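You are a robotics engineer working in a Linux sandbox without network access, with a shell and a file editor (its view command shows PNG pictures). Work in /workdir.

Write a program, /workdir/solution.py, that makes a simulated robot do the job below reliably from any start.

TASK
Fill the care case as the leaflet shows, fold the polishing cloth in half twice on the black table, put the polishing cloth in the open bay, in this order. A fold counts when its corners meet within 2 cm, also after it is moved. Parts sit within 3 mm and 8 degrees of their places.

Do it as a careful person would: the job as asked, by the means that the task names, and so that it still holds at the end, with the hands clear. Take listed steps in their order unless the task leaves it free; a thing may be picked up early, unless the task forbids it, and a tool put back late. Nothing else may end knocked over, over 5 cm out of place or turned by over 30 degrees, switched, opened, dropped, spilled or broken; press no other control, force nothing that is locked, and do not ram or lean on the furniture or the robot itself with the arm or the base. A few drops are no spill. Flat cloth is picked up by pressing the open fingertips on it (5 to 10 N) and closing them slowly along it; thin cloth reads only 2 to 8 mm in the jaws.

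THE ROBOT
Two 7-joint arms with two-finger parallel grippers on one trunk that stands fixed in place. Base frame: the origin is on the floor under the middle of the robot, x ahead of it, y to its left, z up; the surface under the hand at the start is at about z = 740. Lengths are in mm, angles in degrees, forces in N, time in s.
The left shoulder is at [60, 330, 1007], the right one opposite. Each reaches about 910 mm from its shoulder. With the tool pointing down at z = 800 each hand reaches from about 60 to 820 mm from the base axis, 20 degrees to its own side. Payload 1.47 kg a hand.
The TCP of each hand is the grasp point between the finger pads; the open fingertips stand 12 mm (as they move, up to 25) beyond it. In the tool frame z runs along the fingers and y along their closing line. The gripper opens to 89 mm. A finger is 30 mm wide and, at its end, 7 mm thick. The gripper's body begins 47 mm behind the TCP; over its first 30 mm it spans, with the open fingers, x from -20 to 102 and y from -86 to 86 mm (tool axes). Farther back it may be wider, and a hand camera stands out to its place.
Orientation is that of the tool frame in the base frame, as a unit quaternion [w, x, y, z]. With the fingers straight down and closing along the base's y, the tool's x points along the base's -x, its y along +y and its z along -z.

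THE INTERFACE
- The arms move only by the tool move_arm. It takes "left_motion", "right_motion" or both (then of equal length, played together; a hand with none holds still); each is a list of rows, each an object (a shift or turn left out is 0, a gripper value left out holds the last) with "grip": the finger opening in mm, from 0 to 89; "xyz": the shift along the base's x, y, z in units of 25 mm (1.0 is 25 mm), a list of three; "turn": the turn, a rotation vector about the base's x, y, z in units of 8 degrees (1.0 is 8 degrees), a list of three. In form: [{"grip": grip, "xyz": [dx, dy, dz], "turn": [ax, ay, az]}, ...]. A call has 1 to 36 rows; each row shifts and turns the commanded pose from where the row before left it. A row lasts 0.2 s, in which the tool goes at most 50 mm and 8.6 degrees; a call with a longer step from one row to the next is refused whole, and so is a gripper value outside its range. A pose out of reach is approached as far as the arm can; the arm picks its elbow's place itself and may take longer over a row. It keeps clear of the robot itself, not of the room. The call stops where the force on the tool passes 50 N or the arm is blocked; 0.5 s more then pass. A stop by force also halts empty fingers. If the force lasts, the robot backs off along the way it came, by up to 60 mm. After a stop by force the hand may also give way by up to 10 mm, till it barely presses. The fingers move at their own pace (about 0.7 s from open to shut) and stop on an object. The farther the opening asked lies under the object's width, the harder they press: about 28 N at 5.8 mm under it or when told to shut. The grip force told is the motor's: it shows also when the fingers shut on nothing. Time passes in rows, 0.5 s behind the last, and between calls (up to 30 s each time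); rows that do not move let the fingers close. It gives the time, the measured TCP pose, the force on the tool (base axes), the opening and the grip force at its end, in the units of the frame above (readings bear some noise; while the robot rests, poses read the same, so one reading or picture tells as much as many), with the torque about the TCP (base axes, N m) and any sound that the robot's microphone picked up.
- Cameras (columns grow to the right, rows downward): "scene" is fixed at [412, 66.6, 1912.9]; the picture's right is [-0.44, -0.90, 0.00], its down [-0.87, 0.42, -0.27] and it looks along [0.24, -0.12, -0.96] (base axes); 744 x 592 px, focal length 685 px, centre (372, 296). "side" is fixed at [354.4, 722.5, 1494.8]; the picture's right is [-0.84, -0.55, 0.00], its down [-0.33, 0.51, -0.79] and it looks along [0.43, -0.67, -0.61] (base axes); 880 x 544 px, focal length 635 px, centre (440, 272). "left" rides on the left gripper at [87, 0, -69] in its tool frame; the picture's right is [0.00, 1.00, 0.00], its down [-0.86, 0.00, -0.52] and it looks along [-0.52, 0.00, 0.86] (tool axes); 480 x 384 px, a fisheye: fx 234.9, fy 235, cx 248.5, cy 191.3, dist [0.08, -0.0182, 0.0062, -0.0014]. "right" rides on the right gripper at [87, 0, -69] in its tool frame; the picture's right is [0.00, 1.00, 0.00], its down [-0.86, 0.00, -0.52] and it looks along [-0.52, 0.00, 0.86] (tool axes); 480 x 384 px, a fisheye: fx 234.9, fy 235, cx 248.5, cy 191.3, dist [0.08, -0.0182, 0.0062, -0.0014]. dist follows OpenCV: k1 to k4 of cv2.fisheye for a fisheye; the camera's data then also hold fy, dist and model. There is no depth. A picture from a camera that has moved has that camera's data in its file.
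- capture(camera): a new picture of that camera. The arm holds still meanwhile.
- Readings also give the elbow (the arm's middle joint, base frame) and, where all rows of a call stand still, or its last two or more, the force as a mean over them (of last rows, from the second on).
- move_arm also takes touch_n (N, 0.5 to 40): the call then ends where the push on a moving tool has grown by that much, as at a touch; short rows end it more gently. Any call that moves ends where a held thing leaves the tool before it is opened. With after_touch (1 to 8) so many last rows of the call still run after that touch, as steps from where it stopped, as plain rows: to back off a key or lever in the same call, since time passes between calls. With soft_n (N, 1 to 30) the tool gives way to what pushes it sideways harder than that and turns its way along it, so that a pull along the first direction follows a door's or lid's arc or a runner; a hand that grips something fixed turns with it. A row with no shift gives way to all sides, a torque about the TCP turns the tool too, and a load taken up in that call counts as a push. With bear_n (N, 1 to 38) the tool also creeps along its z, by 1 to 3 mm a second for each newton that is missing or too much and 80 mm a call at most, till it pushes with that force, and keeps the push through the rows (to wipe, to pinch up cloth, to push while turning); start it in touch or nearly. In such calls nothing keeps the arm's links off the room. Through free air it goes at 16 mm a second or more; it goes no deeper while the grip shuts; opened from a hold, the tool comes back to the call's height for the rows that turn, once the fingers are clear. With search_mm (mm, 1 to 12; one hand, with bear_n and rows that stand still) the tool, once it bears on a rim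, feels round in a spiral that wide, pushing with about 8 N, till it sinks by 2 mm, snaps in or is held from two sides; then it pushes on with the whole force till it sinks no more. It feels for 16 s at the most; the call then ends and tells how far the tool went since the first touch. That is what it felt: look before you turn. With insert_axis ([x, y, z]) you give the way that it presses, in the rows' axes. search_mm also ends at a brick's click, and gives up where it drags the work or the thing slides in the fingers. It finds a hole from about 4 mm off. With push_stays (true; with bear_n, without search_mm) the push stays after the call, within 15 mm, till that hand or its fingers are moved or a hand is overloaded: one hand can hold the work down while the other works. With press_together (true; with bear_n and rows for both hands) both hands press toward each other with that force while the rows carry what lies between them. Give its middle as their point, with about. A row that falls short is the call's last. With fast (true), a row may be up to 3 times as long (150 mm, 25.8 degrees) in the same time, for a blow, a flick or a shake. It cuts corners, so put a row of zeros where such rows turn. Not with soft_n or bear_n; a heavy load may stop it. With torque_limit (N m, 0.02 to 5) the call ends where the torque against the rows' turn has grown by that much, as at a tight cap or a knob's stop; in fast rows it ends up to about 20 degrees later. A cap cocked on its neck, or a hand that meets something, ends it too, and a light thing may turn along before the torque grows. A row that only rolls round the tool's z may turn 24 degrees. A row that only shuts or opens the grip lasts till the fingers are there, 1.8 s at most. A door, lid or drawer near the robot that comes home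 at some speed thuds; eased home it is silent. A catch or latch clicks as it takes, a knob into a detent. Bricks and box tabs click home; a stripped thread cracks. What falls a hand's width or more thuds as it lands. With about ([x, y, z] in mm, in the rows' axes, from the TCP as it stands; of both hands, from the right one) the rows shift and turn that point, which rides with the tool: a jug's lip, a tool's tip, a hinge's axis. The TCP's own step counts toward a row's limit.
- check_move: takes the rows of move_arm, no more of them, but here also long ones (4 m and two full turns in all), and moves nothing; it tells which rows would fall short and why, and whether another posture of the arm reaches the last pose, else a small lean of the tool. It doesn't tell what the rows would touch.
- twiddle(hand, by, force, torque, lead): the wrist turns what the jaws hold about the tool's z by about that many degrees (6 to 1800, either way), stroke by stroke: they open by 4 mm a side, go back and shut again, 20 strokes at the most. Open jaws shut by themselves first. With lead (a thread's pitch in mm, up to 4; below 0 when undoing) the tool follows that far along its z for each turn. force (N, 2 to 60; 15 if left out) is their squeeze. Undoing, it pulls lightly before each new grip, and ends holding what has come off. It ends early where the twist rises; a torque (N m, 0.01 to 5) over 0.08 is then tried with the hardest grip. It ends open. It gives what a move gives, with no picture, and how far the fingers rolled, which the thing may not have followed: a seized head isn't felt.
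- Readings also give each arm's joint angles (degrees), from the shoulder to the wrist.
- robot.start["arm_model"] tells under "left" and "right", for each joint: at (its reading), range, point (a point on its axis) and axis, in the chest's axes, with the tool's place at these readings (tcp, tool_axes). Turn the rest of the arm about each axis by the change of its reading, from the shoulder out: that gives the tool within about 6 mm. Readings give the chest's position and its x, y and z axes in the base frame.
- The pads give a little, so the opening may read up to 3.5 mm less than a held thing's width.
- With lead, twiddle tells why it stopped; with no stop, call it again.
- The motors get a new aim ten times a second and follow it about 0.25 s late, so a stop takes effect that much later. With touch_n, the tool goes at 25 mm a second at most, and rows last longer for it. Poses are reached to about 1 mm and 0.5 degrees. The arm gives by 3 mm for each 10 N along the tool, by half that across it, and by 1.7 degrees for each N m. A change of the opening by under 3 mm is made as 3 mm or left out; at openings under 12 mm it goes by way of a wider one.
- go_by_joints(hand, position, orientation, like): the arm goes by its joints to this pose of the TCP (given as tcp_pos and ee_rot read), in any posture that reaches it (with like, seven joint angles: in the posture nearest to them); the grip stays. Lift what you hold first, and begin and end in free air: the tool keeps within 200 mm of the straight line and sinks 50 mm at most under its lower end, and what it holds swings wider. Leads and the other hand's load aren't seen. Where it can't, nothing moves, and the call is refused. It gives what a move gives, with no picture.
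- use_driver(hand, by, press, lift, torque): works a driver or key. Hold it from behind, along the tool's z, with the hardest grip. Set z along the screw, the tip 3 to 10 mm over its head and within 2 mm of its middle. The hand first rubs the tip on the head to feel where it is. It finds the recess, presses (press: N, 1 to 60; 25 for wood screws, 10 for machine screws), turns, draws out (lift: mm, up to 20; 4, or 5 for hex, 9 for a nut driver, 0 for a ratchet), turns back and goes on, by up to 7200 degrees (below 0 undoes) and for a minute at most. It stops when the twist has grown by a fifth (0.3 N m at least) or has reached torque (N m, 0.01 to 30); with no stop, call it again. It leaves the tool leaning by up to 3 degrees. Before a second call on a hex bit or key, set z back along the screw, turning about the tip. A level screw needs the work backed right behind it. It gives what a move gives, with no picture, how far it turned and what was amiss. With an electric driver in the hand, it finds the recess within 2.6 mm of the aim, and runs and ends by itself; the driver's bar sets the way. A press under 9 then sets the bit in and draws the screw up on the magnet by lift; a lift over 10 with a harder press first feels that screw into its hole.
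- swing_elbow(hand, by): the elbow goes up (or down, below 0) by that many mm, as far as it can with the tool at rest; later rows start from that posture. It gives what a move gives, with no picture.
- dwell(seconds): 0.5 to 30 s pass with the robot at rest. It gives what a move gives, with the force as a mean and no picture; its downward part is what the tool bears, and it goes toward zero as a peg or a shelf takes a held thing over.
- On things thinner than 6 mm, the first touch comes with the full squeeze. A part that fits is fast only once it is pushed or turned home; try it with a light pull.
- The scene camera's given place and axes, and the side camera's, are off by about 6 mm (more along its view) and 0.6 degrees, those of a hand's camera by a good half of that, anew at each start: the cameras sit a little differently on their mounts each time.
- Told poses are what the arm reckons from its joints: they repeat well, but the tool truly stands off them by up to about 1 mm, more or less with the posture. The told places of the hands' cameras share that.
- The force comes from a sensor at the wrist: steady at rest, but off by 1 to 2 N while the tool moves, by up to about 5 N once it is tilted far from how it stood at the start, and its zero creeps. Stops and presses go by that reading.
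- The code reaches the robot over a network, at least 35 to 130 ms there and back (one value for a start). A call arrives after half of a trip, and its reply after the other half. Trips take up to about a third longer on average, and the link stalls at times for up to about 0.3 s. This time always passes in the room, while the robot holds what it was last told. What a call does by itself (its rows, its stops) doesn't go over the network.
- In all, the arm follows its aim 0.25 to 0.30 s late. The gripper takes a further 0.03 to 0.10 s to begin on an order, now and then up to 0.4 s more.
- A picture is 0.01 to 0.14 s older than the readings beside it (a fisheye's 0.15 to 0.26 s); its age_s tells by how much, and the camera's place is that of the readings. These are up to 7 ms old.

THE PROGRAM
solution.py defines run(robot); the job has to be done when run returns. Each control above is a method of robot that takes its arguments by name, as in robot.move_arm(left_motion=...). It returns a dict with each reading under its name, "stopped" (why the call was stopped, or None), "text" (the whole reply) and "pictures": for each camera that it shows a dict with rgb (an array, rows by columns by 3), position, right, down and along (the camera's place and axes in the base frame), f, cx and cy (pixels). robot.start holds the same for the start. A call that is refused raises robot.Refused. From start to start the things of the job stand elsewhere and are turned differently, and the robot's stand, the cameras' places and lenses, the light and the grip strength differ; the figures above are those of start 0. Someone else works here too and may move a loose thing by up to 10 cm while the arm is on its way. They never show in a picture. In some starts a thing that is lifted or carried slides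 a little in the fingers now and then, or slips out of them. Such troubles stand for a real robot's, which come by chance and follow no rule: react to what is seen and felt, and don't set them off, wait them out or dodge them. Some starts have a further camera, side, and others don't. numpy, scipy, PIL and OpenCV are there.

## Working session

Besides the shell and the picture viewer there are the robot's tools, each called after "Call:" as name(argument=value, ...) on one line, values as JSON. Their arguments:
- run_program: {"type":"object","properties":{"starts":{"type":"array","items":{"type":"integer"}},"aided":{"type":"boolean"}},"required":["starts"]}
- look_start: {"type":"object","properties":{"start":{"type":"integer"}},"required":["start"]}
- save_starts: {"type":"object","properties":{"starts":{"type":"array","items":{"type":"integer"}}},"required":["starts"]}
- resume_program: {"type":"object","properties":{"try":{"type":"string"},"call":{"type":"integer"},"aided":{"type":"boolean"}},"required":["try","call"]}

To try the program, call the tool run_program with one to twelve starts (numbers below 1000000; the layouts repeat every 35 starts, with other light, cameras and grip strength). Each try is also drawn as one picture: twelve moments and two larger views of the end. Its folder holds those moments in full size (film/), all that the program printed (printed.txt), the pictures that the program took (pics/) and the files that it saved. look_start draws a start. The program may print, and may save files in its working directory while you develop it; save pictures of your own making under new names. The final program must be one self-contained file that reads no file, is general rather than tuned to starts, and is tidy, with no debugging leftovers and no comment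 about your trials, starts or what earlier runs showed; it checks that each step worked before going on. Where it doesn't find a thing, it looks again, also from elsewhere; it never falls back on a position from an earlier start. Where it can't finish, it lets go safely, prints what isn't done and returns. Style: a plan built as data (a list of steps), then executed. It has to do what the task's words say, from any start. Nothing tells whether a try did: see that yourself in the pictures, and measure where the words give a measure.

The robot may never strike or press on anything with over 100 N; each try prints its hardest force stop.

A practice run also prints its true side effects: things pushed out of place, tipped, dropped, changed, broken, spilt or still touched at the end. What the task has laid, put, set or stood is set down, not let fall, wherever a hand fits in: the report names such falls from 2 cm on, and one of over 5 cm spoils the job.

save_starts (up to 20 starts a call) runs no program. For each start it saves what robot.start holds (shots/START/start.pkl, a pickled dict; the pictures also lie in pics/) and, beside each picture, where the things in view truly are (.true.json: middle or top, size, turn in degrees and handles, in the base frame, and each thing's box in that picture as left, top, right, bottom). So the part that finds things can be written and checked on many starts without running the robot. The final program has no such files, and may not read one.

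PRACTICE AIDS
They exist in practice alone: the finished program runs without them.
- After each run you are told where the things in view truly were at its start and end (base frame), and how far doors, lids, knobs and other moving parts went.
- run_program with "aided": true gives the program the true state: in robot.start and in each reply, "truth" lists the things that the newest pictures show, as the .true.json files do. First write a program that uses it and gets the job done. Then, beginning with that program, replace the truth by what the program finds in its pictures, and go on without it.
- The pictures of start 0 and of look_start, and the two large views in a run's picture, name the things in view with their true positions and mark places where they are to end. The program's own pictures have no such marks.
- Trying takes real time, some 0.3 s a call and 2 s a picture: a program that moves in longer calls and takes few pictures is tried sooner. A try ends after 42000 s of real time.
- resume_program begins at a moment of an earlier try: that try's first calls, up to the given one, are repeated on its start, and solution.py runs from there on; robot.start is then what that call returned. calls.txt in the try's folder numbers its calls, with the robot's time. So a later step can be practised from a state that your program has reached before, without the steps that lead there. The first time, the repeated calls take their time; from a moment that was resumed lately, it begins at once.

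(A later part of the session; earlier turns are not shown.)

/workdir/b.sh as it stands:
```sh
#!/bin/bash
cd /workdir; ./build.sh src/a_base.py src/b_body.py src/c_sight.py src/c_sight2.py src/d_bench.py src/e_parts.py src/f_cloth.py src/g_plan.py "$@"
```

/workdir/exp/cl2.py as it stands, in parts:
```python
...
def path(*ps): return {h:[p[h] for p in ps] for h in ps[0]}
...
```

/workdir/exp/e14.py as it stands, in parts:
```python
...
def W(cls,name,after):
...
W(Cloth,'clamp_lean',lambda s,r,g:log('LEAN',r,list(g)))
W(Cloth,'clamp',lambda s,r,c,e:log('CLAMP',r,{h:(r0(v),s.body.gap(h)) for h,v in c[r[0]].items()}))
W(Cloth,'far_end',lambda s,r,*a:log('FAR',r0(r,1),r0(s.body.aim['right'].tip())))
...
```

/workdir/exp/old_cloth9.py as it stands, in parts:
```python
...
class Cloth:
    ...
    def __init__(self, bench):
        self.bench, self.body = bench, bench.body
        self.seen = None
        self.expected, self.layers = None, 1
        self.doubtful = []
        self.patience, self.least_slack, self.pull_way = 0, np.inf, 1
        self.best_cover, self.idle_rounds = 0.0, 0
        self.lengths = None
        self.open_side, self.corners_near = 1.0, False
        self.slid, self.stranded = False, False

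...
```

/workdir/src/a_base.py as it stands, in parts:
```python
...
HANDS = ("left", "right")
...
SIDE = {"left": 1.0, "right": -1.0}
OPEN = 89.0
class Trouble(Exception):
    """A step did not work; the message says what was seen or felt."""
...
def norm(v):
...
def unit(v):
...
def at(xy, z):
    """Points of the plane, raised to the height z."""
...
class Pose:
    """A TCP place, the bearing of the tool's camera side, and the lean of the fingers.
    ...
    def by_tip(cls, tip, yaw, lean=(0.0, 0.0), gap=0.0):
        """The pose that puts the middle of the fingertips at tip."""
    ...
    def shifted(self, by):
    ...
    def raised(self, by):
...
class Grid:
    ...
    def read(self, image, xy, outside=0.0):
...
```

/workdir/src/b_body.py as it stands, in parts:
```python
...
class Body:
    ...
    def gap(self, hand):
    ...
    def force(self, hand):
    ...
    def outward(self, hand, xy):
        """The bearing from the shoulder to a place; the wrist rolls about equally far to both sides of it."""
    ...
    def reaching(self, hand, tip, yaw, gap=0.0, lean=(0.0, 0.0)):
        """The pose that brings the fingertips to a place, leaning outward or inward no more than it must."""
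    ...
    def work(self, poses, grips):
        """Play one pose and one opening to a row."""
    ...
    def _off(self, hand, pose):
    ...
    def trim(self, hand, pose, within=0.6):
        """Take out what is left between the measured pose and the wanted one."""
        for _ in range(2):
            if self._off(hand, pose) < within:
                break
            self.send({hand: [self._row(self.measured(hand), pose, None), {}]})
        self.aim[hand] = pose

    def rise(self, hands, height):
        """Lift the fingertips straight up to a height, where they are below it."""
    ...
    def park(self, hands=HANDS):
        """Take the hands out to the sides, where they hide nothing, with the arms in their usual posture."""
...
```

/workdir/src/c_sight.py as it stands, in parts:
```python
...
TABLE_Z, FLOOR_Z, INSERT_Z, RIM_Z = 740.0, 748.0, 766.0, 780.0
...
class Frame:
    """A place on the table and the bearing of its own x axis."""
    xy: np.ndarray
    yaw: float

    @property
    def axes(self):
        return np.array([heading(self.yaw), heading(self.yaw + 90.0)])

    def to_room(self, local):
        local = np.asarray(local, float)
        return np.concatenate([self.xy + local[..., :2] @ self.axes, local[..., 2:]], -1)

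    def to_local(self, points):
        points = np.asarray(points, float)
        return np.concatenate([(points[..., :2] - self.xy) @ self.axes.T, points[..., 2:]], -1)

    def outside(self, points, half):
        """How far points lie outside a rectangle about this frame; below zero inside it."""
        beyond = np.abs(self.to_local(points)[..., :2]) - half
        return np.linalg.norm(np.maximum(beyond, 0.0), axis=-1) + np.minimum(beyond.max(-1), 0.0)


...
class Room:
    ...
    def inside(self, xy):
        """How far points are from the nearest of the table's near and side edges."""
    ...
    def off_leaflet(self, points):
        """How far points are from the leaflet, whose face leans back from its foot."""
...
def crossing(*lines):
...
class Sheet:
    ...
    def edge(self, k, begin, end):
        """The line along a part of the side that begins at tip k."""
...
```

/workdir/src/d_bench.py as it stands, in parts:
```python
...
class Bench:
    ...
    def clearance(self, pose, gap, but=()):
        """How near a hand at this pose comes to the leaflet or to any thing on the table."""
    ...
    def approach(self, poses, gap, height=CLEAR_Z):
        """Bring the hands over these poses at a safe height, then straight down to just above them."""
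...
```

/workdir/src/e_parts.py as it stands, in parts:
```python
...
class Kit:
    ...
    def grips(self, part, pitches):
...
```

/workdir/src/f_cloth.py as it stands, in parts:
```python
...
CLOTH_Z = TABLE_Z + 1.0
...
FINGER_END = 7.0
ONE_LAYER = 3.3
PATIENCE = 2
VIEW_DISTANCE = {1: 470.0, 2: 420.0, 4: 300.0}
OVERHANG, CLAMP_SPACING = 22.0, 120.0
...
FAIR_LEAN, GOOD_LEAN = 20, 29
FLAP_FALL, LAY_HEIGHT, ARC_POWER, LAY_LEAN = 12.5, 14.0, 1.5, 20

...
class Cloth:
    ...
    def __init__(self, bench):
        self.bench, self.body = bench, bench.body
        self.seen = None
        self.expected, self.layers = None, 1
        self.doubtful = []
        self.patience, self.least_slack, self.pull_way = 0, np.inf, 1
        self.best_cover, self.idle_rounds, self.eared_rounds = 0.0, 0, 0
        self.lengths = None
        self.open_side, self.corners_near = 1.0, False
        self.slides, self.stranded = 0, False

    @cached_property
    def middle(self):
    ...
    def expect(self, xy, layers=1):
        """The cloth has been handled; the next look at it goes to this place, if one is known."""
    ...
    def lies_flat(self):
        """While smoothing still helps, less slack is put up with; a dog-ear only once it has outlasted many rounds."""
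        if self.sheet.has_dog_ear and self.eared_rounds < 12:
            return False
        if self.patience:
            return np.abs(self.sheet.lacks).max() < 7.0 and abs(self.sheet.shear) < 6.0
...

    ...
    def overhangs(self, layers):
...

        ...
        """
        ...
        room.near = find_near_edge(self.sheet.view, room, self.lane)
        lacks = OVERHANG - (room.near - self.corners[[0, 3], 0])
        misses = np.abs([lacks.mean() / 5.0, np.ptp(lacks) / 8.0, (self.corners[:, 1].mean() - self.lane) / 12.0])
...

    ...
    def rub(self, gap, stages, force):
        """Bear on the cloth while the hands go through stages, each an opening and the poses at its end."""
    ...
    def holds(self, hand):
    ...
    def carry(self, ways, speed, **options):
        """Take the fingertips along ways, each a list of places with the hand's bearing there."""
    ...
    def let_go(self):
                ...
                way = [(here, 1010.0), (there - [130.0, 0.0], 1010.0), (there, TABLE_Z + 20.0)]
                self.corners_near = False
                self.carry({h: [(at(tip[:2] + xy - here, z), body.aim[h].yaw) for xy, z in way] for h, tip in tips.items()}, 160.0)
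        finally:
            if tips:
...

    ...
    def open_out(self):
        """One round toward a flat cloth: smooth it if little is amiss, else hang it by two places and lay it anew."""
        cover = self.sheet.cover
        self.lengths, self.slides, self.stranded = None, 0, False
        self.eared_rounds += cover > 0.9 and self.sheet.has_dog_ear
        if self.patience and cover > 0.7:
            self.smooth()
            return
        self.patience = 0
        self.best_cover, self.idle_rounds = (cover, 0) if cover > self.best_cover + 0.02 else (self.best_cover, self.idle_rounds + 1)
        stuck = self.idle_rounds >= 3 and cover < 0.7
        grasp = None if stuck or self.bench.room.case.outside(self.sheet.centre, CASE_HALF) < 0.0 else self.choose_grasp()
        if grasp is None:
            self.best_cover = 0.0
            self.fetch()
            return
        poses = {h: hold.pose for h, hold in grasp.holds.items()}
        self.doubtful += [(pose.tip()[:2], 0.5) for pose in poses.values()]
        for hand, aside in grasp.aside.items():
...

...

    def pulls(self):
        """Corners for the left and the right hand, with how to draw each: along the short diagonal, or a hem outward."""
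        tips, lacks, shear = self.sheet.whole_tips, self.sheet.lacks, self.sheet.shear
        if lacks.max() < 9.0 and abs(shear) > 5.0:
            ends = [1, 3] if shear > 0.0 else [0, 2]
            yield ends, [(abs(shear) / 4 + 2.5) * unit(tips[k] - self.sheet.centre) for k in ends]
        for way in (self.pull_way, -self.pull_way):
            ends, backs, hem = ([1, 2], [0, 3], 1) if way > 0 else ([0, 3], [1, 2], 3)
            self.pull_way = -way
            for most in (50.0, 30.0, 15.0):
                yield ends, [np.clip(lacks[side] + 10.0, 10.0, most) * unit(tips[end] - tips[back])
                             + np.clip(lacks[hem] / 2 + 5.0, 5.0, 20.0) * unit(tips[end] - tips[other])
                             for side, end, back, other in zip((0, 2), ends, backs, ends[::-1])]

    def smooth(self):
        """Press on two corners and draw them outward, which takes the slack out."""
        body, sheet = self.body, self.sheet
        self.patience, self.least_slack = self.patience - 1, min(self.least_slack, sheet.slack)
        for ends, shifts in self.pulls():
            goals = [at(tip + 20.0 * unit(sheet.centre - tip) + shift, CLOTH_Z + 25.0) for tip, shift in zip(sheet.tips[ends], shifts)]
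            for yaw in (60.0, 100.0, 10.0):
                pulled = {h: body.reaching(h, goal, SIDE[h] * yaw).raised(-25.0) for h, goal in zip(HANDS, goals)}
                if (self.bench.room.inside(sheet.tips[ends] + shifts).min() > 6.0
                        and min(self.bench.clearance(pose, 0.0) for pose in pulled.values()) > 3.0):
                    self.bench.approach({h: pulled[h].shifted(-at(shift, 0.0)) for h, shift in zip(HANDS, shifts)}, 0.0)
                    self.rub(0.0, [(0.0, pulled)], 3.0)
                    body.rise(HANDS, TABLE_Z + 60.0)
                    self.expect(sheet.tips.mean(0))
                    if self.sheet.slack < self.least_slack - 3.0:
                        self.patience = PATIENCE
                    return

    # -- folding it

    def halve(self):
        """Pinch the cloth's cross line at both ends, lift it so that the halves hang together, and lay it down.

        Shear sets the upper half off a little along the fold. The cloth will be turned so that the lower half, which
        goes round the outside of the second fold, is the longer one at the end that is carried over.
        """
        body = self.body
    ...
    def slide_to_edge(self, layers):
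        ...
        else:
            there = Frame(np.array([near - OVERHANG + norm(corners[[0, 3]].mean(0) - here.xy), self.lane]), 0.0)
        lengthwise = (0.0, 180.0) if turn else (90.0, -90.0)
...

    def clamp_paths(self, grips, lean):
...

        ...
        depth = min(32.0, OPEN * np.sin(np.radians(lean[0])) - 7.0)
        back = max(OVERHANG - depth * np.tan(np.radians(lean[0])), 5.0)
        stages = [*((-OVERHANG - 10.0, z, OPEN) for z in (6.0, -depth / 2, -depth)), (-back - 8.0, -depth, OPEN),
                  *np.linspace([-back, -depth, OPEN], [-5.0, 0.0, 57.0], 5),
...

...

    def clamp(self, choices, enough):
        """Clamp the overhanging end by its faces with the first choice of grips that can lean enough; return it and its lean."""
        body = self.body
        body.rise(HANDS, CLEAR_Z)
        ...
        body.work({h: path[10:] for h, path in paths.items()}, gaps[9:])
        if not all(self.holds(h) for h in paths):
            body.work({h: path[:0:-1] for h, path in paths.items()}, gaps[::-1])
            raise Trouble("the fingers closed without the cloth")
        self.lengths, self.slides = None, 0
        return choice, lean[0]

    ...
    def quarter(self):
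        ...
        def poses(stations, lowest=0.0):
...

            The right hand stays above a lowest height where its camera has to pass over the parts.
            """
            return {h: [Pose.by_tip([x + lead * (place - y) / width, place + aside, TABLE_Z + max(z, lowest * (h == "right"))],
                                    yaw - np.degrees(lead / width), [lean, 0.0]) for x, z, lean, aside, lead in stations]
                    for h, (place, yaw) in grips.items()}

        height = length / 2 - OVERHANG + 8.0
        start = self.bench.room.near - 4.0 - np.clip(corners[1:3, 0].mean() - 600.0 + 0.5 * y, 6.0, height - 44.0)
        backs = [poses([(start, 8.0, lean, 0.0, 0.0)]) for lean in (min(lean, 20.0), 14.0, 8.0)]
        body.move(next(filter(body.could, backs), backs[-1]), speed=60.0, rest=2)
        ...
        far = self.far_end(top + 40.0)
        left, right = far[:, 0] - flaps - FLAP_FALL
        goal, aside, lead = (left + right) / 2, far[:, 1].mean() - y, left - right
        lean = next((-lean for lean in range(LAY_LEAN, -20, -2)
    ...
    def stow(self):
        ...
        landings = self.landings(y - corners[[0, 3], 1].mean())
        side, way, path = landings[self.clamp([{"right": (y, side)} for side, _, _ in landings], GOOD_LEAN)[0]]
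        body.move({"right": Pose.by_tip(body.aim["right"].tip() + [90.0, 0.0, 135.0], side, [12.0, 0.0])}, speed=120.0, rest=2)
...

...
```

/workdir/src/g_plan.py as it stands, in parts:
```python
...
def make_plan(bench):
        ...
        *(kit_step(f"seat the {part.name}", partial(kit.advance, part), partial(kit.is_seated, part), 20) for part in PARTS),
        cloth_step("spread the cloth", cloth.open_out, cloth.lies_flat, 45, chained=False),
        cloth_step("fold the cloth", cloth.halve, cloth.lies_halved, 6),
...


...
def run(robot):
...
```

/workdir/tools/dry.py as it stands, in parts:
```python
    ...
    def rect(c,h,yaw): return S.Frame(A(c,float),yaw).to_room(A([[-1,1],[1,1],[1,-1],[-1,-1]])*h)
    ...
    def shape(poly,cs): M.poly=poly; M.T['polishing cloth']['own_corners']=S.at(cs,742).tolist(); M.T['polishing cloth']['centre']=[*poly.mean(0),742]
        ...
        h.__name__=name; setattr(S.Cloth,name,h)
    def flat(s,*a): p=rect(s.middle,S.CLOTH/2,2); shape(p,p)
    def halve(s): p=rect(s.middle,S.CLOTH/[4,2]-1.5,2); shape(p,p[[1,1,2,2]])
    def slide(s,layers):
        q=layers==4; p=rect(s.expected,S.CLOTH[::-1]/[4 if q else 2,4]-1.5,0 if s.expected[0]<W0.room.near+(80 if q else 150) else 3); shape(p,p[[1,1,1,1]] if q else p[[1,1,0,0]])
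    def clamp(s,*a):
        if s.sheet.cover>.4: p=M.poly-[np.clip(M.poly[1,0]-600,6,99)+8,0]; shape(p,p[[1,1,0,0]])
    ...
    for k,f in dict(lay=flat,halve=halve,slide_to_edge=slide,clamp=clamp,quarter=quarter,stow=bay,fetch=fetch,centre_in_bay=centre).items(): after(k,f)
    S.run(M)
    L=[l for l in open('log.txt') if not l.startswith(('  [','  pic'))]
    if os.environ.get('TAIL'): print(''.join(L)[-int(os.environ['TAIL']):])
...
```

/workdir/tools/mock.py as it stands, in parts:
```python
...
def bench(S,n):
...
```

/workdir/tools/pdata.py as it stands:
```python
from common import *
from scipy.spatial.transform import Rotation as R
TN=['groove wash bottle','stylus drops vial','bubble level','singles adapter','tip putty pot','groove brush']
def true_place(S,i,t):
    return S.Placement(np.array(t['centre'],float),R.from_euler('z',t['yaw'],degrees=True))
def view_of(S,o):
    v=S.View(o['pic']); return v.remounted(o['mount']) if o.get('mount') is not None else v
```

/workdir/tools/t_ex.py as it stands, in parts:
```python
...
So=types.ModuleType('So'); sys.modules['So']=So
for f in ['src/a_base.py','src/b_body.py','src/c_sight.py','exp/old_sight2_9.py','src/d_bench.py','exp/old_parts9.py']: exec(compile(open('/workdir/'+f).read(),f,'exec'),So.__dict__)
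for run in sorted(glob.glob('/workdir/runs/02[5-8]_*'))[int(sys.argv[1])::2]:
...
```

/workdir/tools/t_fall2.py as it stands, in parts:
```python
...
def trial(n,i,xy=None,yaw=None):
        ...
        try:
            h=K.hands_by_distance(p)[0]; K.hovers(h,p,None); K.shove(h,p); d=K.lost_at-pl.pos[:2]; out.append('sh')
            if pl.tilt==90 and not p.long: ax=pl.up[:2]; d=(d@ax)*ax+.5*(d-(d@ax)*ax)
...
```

```bash
cd /workdir; python - <<'E'
def sub(f,a,b):
    s=open(f).read(); assert s.count(a)==1,(f,a,s.count(a)); open(f,'w').write(s.replace(a,b))
# trim: never against a felt load
f='src/b_body.py'
sub(f,'''        """Take out what is left between the measured pose and the wanted one."""
        for _ in range(2):
            if self._off(hand, pose) < within:
''','''        """Take out what is left between the measured pose and the wanted one, unless something holds the hand back."""
        for _ in range(2):
            if self._off(hand, pose) < within or (self._off(hand, pose) > 3.0 and norm(self.force(hand)) > 4.0):
''')
f='src/c_sight.py'
sub(f,'''    @property
    def has_dog_ear(self):
        """Whether a corner is turned in so far that it would not meet the others."""
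        return np.linalg.norm(self.whole_tips - self.tips, axis=1).max() > 8.0
''','''    @property
    def has_dog_ear(self):
        """Whether a corner is turned in so far that it would not meet the others."""
        return np.linalg.norm(self.whole_tips - self.tips, axis=1).max() > 8.0

    @cached_property
    def dog_ears(self):
        """For each turned-in corner of a cloth that is otherwise spread: where it belongs, and how far the cloth ends from there."""
        try:
            sharp = np.array([crossing(self.edge(k - 1, 0.6, 0.85), self.edge(k, 0.15, 0.4)) for k in range(4)])
        except Trouble:
            return {}
        depths = np.linalg.norm(sharp[:, None] - self.ring, axis=-1).min(1)
        return {k: (sharp[k], depths[k]) for k in range(4) if 10.0 < depths[k] < 45.0 and self.cover > 0.9}
''')
f='src/f_cloth.py'
sub(f,'''        self.best_cover, self.idle_rounds, self.eared_rounds = 0.0, 0, 0
''','''        self.best_cover, self.idle_rounds = 0.0, 0
        self.eared_rounds, self.eared_hangs, self.strokes = 0, 0, 0
''')
sub(f,'''        self.slides, self.stranded = 0, False

    @cached''','''        self.slides, self.stranded, self.overhang = 0, False, OVERHANG

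    @cached''')
sub(f,"self.eared_rounds < 12:","self.eared_rounds < 24:")
sub(f,"lacks = OVERHANG - (room.near","lacks = self.overhang - (room.near")
sub(f,"[near - OVERHANG + norm(corners","[near - self.overhang + norm(corners")
sub(f,'''        """One round toward a flat cloth: smooth it if little is amiss, else hang it by two places and lay it anew."""
        cover = self.sheet.cover
        self.lengths, self.slides, self.stranded = None, 0, False
        self.eared_rounds += cover > 0.9 and self.sheet.has_dog_ear
        if self.patience and cover > 0.7:
            self.smooth()
            return
        self.patience = 0
''','''        """One round toward a flat cloth: smooth it if little is amiss, else hang it by two places and lay it anew.

        A dog-ear that neither strokes nor hanging take out lies underneath, so the cloth is then laid on its other face.
        """
        cover, eared = self.sheet.cover, bool(self.sheet.dog_ears) or (self.sheet.cover > 0.9 and self.sheet.has_dog_ear)
        self.lengths, self.slides, self.stranded, self.overhang = None, 0, False, OVERHANG
        self.eared_rounds += eared
        if self.eared_rounds >= 3 and self.strokes < 2 and self.draw(self.ear_strokes()):
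            self.strokes, self.patience, self.least_slack = self.strokes + 1, PATIENCE, np.inf
            return
        if self.patience and cover > 0.7:
            self.smooth()
            return
        self.patience, self.strokes, self.eared_hangs = 0, 0, self.eared_hangs + eared
''')
sub(f,'''        poses = {h: hold.pose for h, hold in grasp.holds.items()}
        self.doubtful +=''','''        if eared and self.eared_hangs % 2 == 0:
            grasp = replace(grasp, holds={h: replace(hold, way=-hold.way) for h, hold in grasp.holds.items()})
        poses = {h: hold.pose for h, hold in grasp.holds.items()}
        self.doubtful +=''')
s=open(f).read()
a=s.index('    def pulls(self):'); b=s.index('    # -- folding it')
s=s[:a]+'''    def pulls(self):
        """Places inside two corners, with how to draw each: along the short diagonal, or a hem outward."""
        tips, lacks, shear = self.sheet.whole_tips, self.sheet.lacks, self.sheet.shear
        spots = np.array([tip + 20.0 * unit(self.sheet.centre - tip) for tip in self.sheet.tips])
        if lacks.max() < 9.0 and abs(shear) > 5.0:
            ends = [1, 3] if shear > 0.0 else [0, 2]
            yield spots[ends], [(abs(shear) / 4 + 2.5) * unit(tips[k] - self.sheet.centre) for k in ends]
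        for way in (self.pull_way, -self.pull_way):
            ends, backs, hem = ([1, 2], [0, 3], 1) if way > 0 else ([0, 3], [1, 2], 3)
            self.pull_way = -way
            for most in (50.0, 30.0, 15.0):
                yield spots[ends], [np.clip(lacks[side] + 10.0, 10.0, most) * unit(tips[end] - tips[back])
                                    + np.clip(lacks[hem] / 2 + 5.0, 5.0, 20.0) * unit(tips[end] - tips[other])
                                    for side, end, back, other in zip((0, 2), ends, backs, ends[::-1])]

    def ear_strokes(self):
        """Places and shifts with which one hand strokes a dog-ear outward while the other holds the opposite corner."""
        sheet = self.sheet
        ears = list(sheet.dog_ears.items())
        for k, (corner, depth) in ears[::-1] if self.strokes else ears:
            out = unit(corner - sheet.centre)
            stroke, hold = (corner - (2.0 * depth + 20.0) * out, (2.0 * depth + 10.0) * out), (sheet.centre - 150.0 * out, np.zeros(2))
            yield tuple(zip(*((stroke, hold) if k < 2 else (hold, stroke))))

    def draw(self, options):
        """Press on the cloth with both hands and draw them along, by the first option for which there is room; false if none."""
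        body, room = self.body, self.bench.room
        for spots, shifts in options:
            goals = np.add(spots, shifts)
            corners = goals + [20.0 * unit(spot - self.sheet.centre) for spot in spots]
            if room.inside(corners).min() < 6.0 or room.off_leaflet(at(corners, TABLE_Z)).min() < 8.0:
                continue
            for yaw in (60.0, 100.0, 10.0):
                ends = {h: body.reaching(h, at(goal, CLOTH_Z + 25.0), SIDE[h] * yaw).raised(-25.0) for h, goal in zip(HANDS, goals)}
                if min(self.bench.clearance(pose, 0.0) for pose in ends.values()) > 3.0:
                    self.bench.approach({h: ends[h].shifted(-at(shift, 0.0)) for h, shift in zip(HANDS, shifts)}, 0.0)
                    self.rub(0.0, [(0.0, ends)], 3.0)
                    body.rise(HANDS, TABLE_Z + 60.0)
                    self.expect(self.sheet.tips.mean(0))
                    return True
        return False

    def smooth(self):
        """Draw two corners outward, which takes the slack out."""
        self.patience, self.least_slack = self.patience - 1, min(self.least_slack, self.sheet.slack)
        if self.draw(self.pulls()) and self.sheet.slack < self.least_slack - 3.0:
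            self.patience = PATIENCE

'''+s[b:]
open(f,'w').write(s)
sub(f,'''        back = max(OVERHANG - depth * np.tan(np.radians(lean[0])), 5.0)
        stages = [*((-OVERHANG - 10.0, z, OPEN)''','''        back = max(self.overhang - depth * np.tan(np.radians(lean[0])), 5.0)
        stages = [*((-self.overhang - 10.0, z, OPEN)''')
sub(f,'''        if not all(self.holds(h) for h in paths):
            body.work({h: path[:0:-1] for h, path in paths.items()}, gaps[::-1])
            raise Trouble("the fingers closed without the cloth")
''','''        thin = self.overhang == OVERHANG and any(body.gap(h) < thickness for h in paths)
        if thin or not all(self.holds(h) for h in paths):
            body.work({h: path[:0:-1] for h, path in paths.items()}, gaps[::-1])
            self.overhang = OVERHANG + 10.0 * bool(thickness)
            raise Trouble("the fingers did not get all of the cloth's layers")
''')
sub(f,'''    def clamp(self, choices, enough):
        """Clamp the overhanging end by its faces with the first choice of grips that can lean enough; return it and its lean."""
''','''    def clamp(self, choices, enough, thickness=0.0):
        """Clamp the overhanging end by its faces with the first choice of grips that can lean enough; return it and its lean.

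        An end that feels too thin has a short lower half, and is to be pushed farther out.
        """
''')
sub(f,"for side, _, _ in landings], GOOD_LEAN)[0]]","for side, _, _ in landings], GOOD_LEAN, FOUR_LAYERS)[0]]")
sub(f,"ONE_LAYER = 3.3\n","ONE_LAYER, FOUR_LAYERS = 3.3, 3.6\n")
sub(f,"FLAP_FALL, LAY_HEIGHT, ARC_POWER, LAY_LEAN = 12.5, 14.0, 1.5, 20","FLAP_FALL, CLAMP_DRAG, LAY_HEIGHT, ARC_POWER, LAY_LEAN = 12.5, 12.0, 14.0, 1.5, 20")
sub(f,'''            The right hand stays above a lowest height where its camera has to pass over the parts.
            """
            return {h: [Pose.by_tip([x + lead * (place - y) / width, place + aside, TABLE_Z + max(z, lowest * (h == "right"))],
                                    yaw - np.degrees(lead / width), [lean, 0.0]) for x, z, lean, aside, lead in stations]
                    for h, (place, yaw) in grips.items()}
''','''            The right hand stays above a lowest height where its camera has to pass over the parts; its end then falls farther.
            """
            return {h: [Pose.by_tip(np.add([x + lead * (place - y) / width, place + aside, TABLE_Z + z],
                                           max(lowest * (h == "right") - z, 0.0) * np.array([-0.2, 0.0, 1.0])),
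                                    yaw - np.degrees(lead / width), [lean, 0.0]) for x, z, lean, aside, lead in stations]
                    for h, (place, yaw) in grips.items()}
''')
sub(f,'''        start = self.bench.room.near - 4.0 - np.clip(corners[1:3, 0].mean() - 600.0 + 0.5 * y, 6.0, height - 44.0)
''','''        drawn = np.clip(corners[1:3, 0].mean() - 600.0 + 0.5 * y, 6.0, height - 44.0)
        start = self.bench.room.near - 4.0 - drawn
''')
sub(f,'''        left, right = far[:, 0] - flaps - FLAP_FALL
''','''        dragged_in = np.clip((corners[1:3, 0] - far[:, 0]).mean() - drawn - CLAMP_DRAG, 0.0, 15.0)
        left, right = far[:, 0] - flaps - dragged_in - FLAP_FALL
''')
sub('src/g_plan.py','cloth.lies_flat, 45,','cloth.lies_flat, 55,')
E
grep -n "OVERHANG" src/f_cloth.py; cd tools; sed -i "s/^if sys.argv\[1\]=='0'.*/if sys.argv[1]=='9':\n    c=truth(16)['care case']; print(c); [trial(16,3,S.Frame(A(c['centre'][:2]),c['yaw']).to_room([-5.,203.]),y) for y in (0,60,120)]; sys.exit()/; s/out.append('sh')/out.append('sh'+str(pl.pos[:2].round()))/" t_fall2.py; python t_fall2.py 9
```

```text
13:OVERHANG, CLAMP_SPACING = 22.0, 120.0
55:        self.slides, self.stranded, self.overhang = 0, False, OVERHANG
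235:        self.lengths, self.slides, self.stranded, self.overhang = None, 0, False, OVERHANG
562:        thin = self.overhang == OVERHANG and any(body.gap(h) < thickness for h in paths)
565:            self.overhang = OVERHANG + 10.0 * bool(thickness)
597:        height = length / 2 - OVERHANG + 8.0
{'name': 'care case', 'centre': [647.0, -325.0, 760.0], 'size': [216.0, 332.0, 40.0], 'yaw': -101.0, 'tilt': 0, 'foot_top_z': [740.0, 780.0], 'box': [-22, 130, 85, 276]}
16 singles adapter [ -5. 203.] t90 sh[ 847. -359.] sh[ 872. -382.] sh[ 846. -403.] sh[ 851. -437.] sh[ 834. -466.] sh[ 848. -497.] sh[ 814. -504.] sh[ 788. -526.] r-115 r-60 16s <<<<
16 singles adapter [ -5. 203.] t90 r-115 r-60 r-8 OK 4s 
16 singles adapter [ -5. 203.] t90 sh[ 847. -359.] r-128 r-60 r-8 OK 7s 
```

```bash
cd /workdir; python - <<'E'
def sub(f,a,b):
    s=open(f).read(); assert s.count(a)==1,(f,a,s.count(a)); open(f,'w').write(s.replace(a,b))
f='src/f_cloth.py'
sub(f,"self.eared_hangs % 2 == 0","self.eared_hangs % 3 == 0")
sub(f,"self.eared_rounds < 24:","self.eared_rounds < 32:")
sub(f,'''                self.corners_near = False
                self.carry({h: [(at(tip''','''                self.corners_near = False
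                body.park([h for h in HANDS if h not in tips])
                self.carry({h: [(at(tip''')
f='tools/dry.py'
sub(f,"    def flat(s,*a): p=rect(s.middle,S.CLOTH/2,2); shape(p,p)\n",'''    def flat(s,*a):
        p=rect(s.middle,S.CLOTH/2,2); k=os.environ.get('EAR'); q=p
        if k and s.eared_hangs<3: k=int(k); q=np.concatenate([p[:k],[p[k]+33*S.unit(p[k-1]-p[k]),p[k]+33*S.unit(p[(k+1)%4]-p[k])],p[k+1:]])
        shape(q,p)
''')
sub(f,"    S.run(M)\n","    M.held=float(os.environ.get('HELD',4.3)); S.run(M)\n")
f='exp/e14.py'
sub(f,"W(Cloth,'clamp',lambda s,r,c,e:","W(Cloth,'clamp',lambda s,r,c,*e:")
E
./b.sh exp/e14.py; cd tools; (EAR=0 TAIL=9000 timeout 280 python dry.py 25 | grep -v 'SEEN\|SMOOTHED\|PINCH' | cut -c1-200 | head -48) ; for k in 1 2 3; do EAR=$k timeout 100 python dry.py $k | tail -1; done; HELD=2.8 TAIL=1500 python dry.py 3
```

```text
All done.
CHOSE ['l:[590, 228] c0.0+ l0', 'r:[689, 90] c0.5+ l12']
HANG 262 [4.3, 4.3]
PULL [[139, 155], [150, -143]]
PULL [[-146, 132], [-139, -163]]
PULL [[-147, 147], [107, -107]]
PULL [[-146, 147], [106, -107]]
PULL [[165, 155], [150, -143]]
PULL [[-148, 138], [-139, -155]]
CHOSE ['l:[462, 258] c0.0- l0', 'r:[469, 9] c0.0- l0']
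HANG 255 [4.3, 4.3]
PULL [[-144, 146], [106, -108]]
PULL [[-149, 146], [108, -106]]
PULL [[-149, 137], [-139, -156]]
PULL [[166, 155], [150, -143]]
CHOSE ['l:[680, 300] c0.0+ l0', 'r:[690, 18] c0.0+ l6']
HANG 255 [4.3, 4.3]
PULL [[-148, 145], [108, -106]]
PULL [[-146, 146], [107, -107]]
PULL [[166, 155], [149, -143]]
PULL [[-150, 139], [-140, -154]]
CHOSE ['l:[710, 40] c0.0+ l3', 'r:[447, 30] c0.0+ l0', 'left']
HANG 255 [4.3, 4.3]
OPEN SIDE 1.0
DID fold the cloth t449 r15
SLID (2,)
SLID (2,)
OVERHANGS [[-23, 73], [291, 73], [291, -73], [-21, -73]] near 395.0
OVERHANGS [[-23, 73], [291, 73], [291, -73], [-21, -73]] near 395.0
LEAN (32, 0) ['left', 'right']
LEAN (32, 0) ['right']
CLAMP (0, 32) {'left': ([70, 90], 4.3), 'right': ([-50, -90], 4.3)}
FAR [[592.8, 82.6], [592.7, -62.5]] [432, -50, 883]
DID fold the cloth again t512 r17
SLID (4,)
SLID (4,)
OVERHANGS [[-23, 71], [131, 72], [131, -72], [-22, -71]] near 395.0
OVERHANGS [[-23, 71], [131, 72], [131, -72], [-22, -71]] near 395.0
LANDINGS [(90.0, 0, 110, [19, 7]), (-90.0, 0, -70, [19, 7])]
LEAN (32, 0) ['right']
LEAN (32, 0) ['right']
CLAMP (0, 32) {'right': ([-26, 90], 4.3)}
DID put the cloth in the bay t581 r20
SAYS All done.

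25 ['LANDINGS [(90.0, 0, 110, [19, 7]), (-90.0, 0, -70, [19, 7])]', 'SAYS All done.'] {'close@quarter': 1, 'close@unclamp': 1, 'close@park': 1}
1 ['LANDINGS [(90.0, 0, 17, [6, -19]), (-90.0, -270, -73, [14, 4])]', 'SAYS All done.'] {'left roll@park': 174, 'close@hang': 1, 'close@quarter': 1, 'close@unclamp': 1, 'close@park': 1}
2 ['LANDINGS [(90.0, 0, 20, [7, -19]), (-90.0, -270, -70, [14, 5])]', 'SAYS All done.'] {'close@hang': 1, 'close@clamp': 1, 'close@quarter': 1, 'close@unclamp': 1}
3 ['LANDINGS [(90.0, 180, 88, [20, -1]), (-90.0, 180, -92, [20, -1])]', 'SAYS All done.'] {'left roll@park': 175, 'left stretch@clamp': 194, 'left stretch@quarter': 189, 'close@quarter': 1, 'close@unclamp': 1, 'close@park': 1}
put the cloth in the bay: the fingers did not get all of the cloth's layers
All done.
 near 295.0
OVERHANGS [[-22, 73], [291, 73], [291, -73], [-22, -73]] near 295.0
LEAN (32, 0) ['left', 'right']
LEAN (32, 0) ['right']
CLAMP (0, 32) {'left': ([136, 90], 2.8), 'right': ([16, -90], 2.8)}
FAR [[572.2, 148.8], [571.9, 3.1]] [400, 16, 883]
DID fold the cloth again t145 r6
SEEN 4 [153, 143, 153, 143] whole [153, 143, 153, 143] D 0 0.24 pic 8 t155 r7
SLID (4,)
SEEN 4 [153, 142, 153, 143] whole [153, 142, 153, 143] D 0 0.24 pic 9 t174 r7
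SLID (4,)
SEEN 4 [151, 143, 151, 142] whole [151, 143, 151, 142] D -1 0.24 pic 10 t189 r8
OVERHANGS [[-22, 72], [132, 72], [131, -72], [-22, -71]] near 295.0
OVERHANGS [[-22, 72], [132, 72], [131, -72], [-22, -71]] near 295.0
LANDINGS [(90.0, 180, 88, [20, -1]), (-90.0, 180, -92, [20, -1])]
LEAN (32, 0) ['right']
LEAN (32, 0) ['right']
SAYS put the cloth in the bay: the fingers did not get all of the cloth's layers
DID put the cloth in the bay t203 r9
SEEN 1 [153, 145, 154, 143] whole [153, 145, 154, 143] D -1 0.24 pic 12 t212 r10
SLID (4,)
SEEN 4 [151, 143, 152, 141] whole [151, 143, 152, 141] D 1 0.24 pic 13 t226 r10
OVERHANGS [[-31, 71], [122, 72], [122, -72], [-32, -71]] near 295.0
OVERHANGS [[-31, 71], [122, 72], [122, -72], [-32, -71]] near 295.0
LANDINGS [(90.0, 180, 88, [20, -1]), (-90.0, 180, -92, [20, -1])]
LEAN (32, 0) ['right']
LEAN (32, 0) ['right']
CLAMP (0, 32) {'right': ([40, 90], 2.8)}
DID put the cloth in the bay t252 r11
SEEN 4 [141, 153, 141, 152] whole [141, 153, 141, 152] D 0 0.23 pic 14 t256 r12
SAYS All done.

3 ['LANDINGS [(90.0, 180, 88, [20, -1]), (-90.0, 180, -92, [20, -1])]', "SAYS put the cloth in the bay: the fingers did not get all of the cloth's layers", 'SAYS All done.'] {'left roll@park': 175, 'close@clamp': 1, 'left stretch@clamp': 194, 'left stretch@quarter': 189, 'close@quarter': 1, 'close@unclamp': 1, 'close@park': 1}
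```

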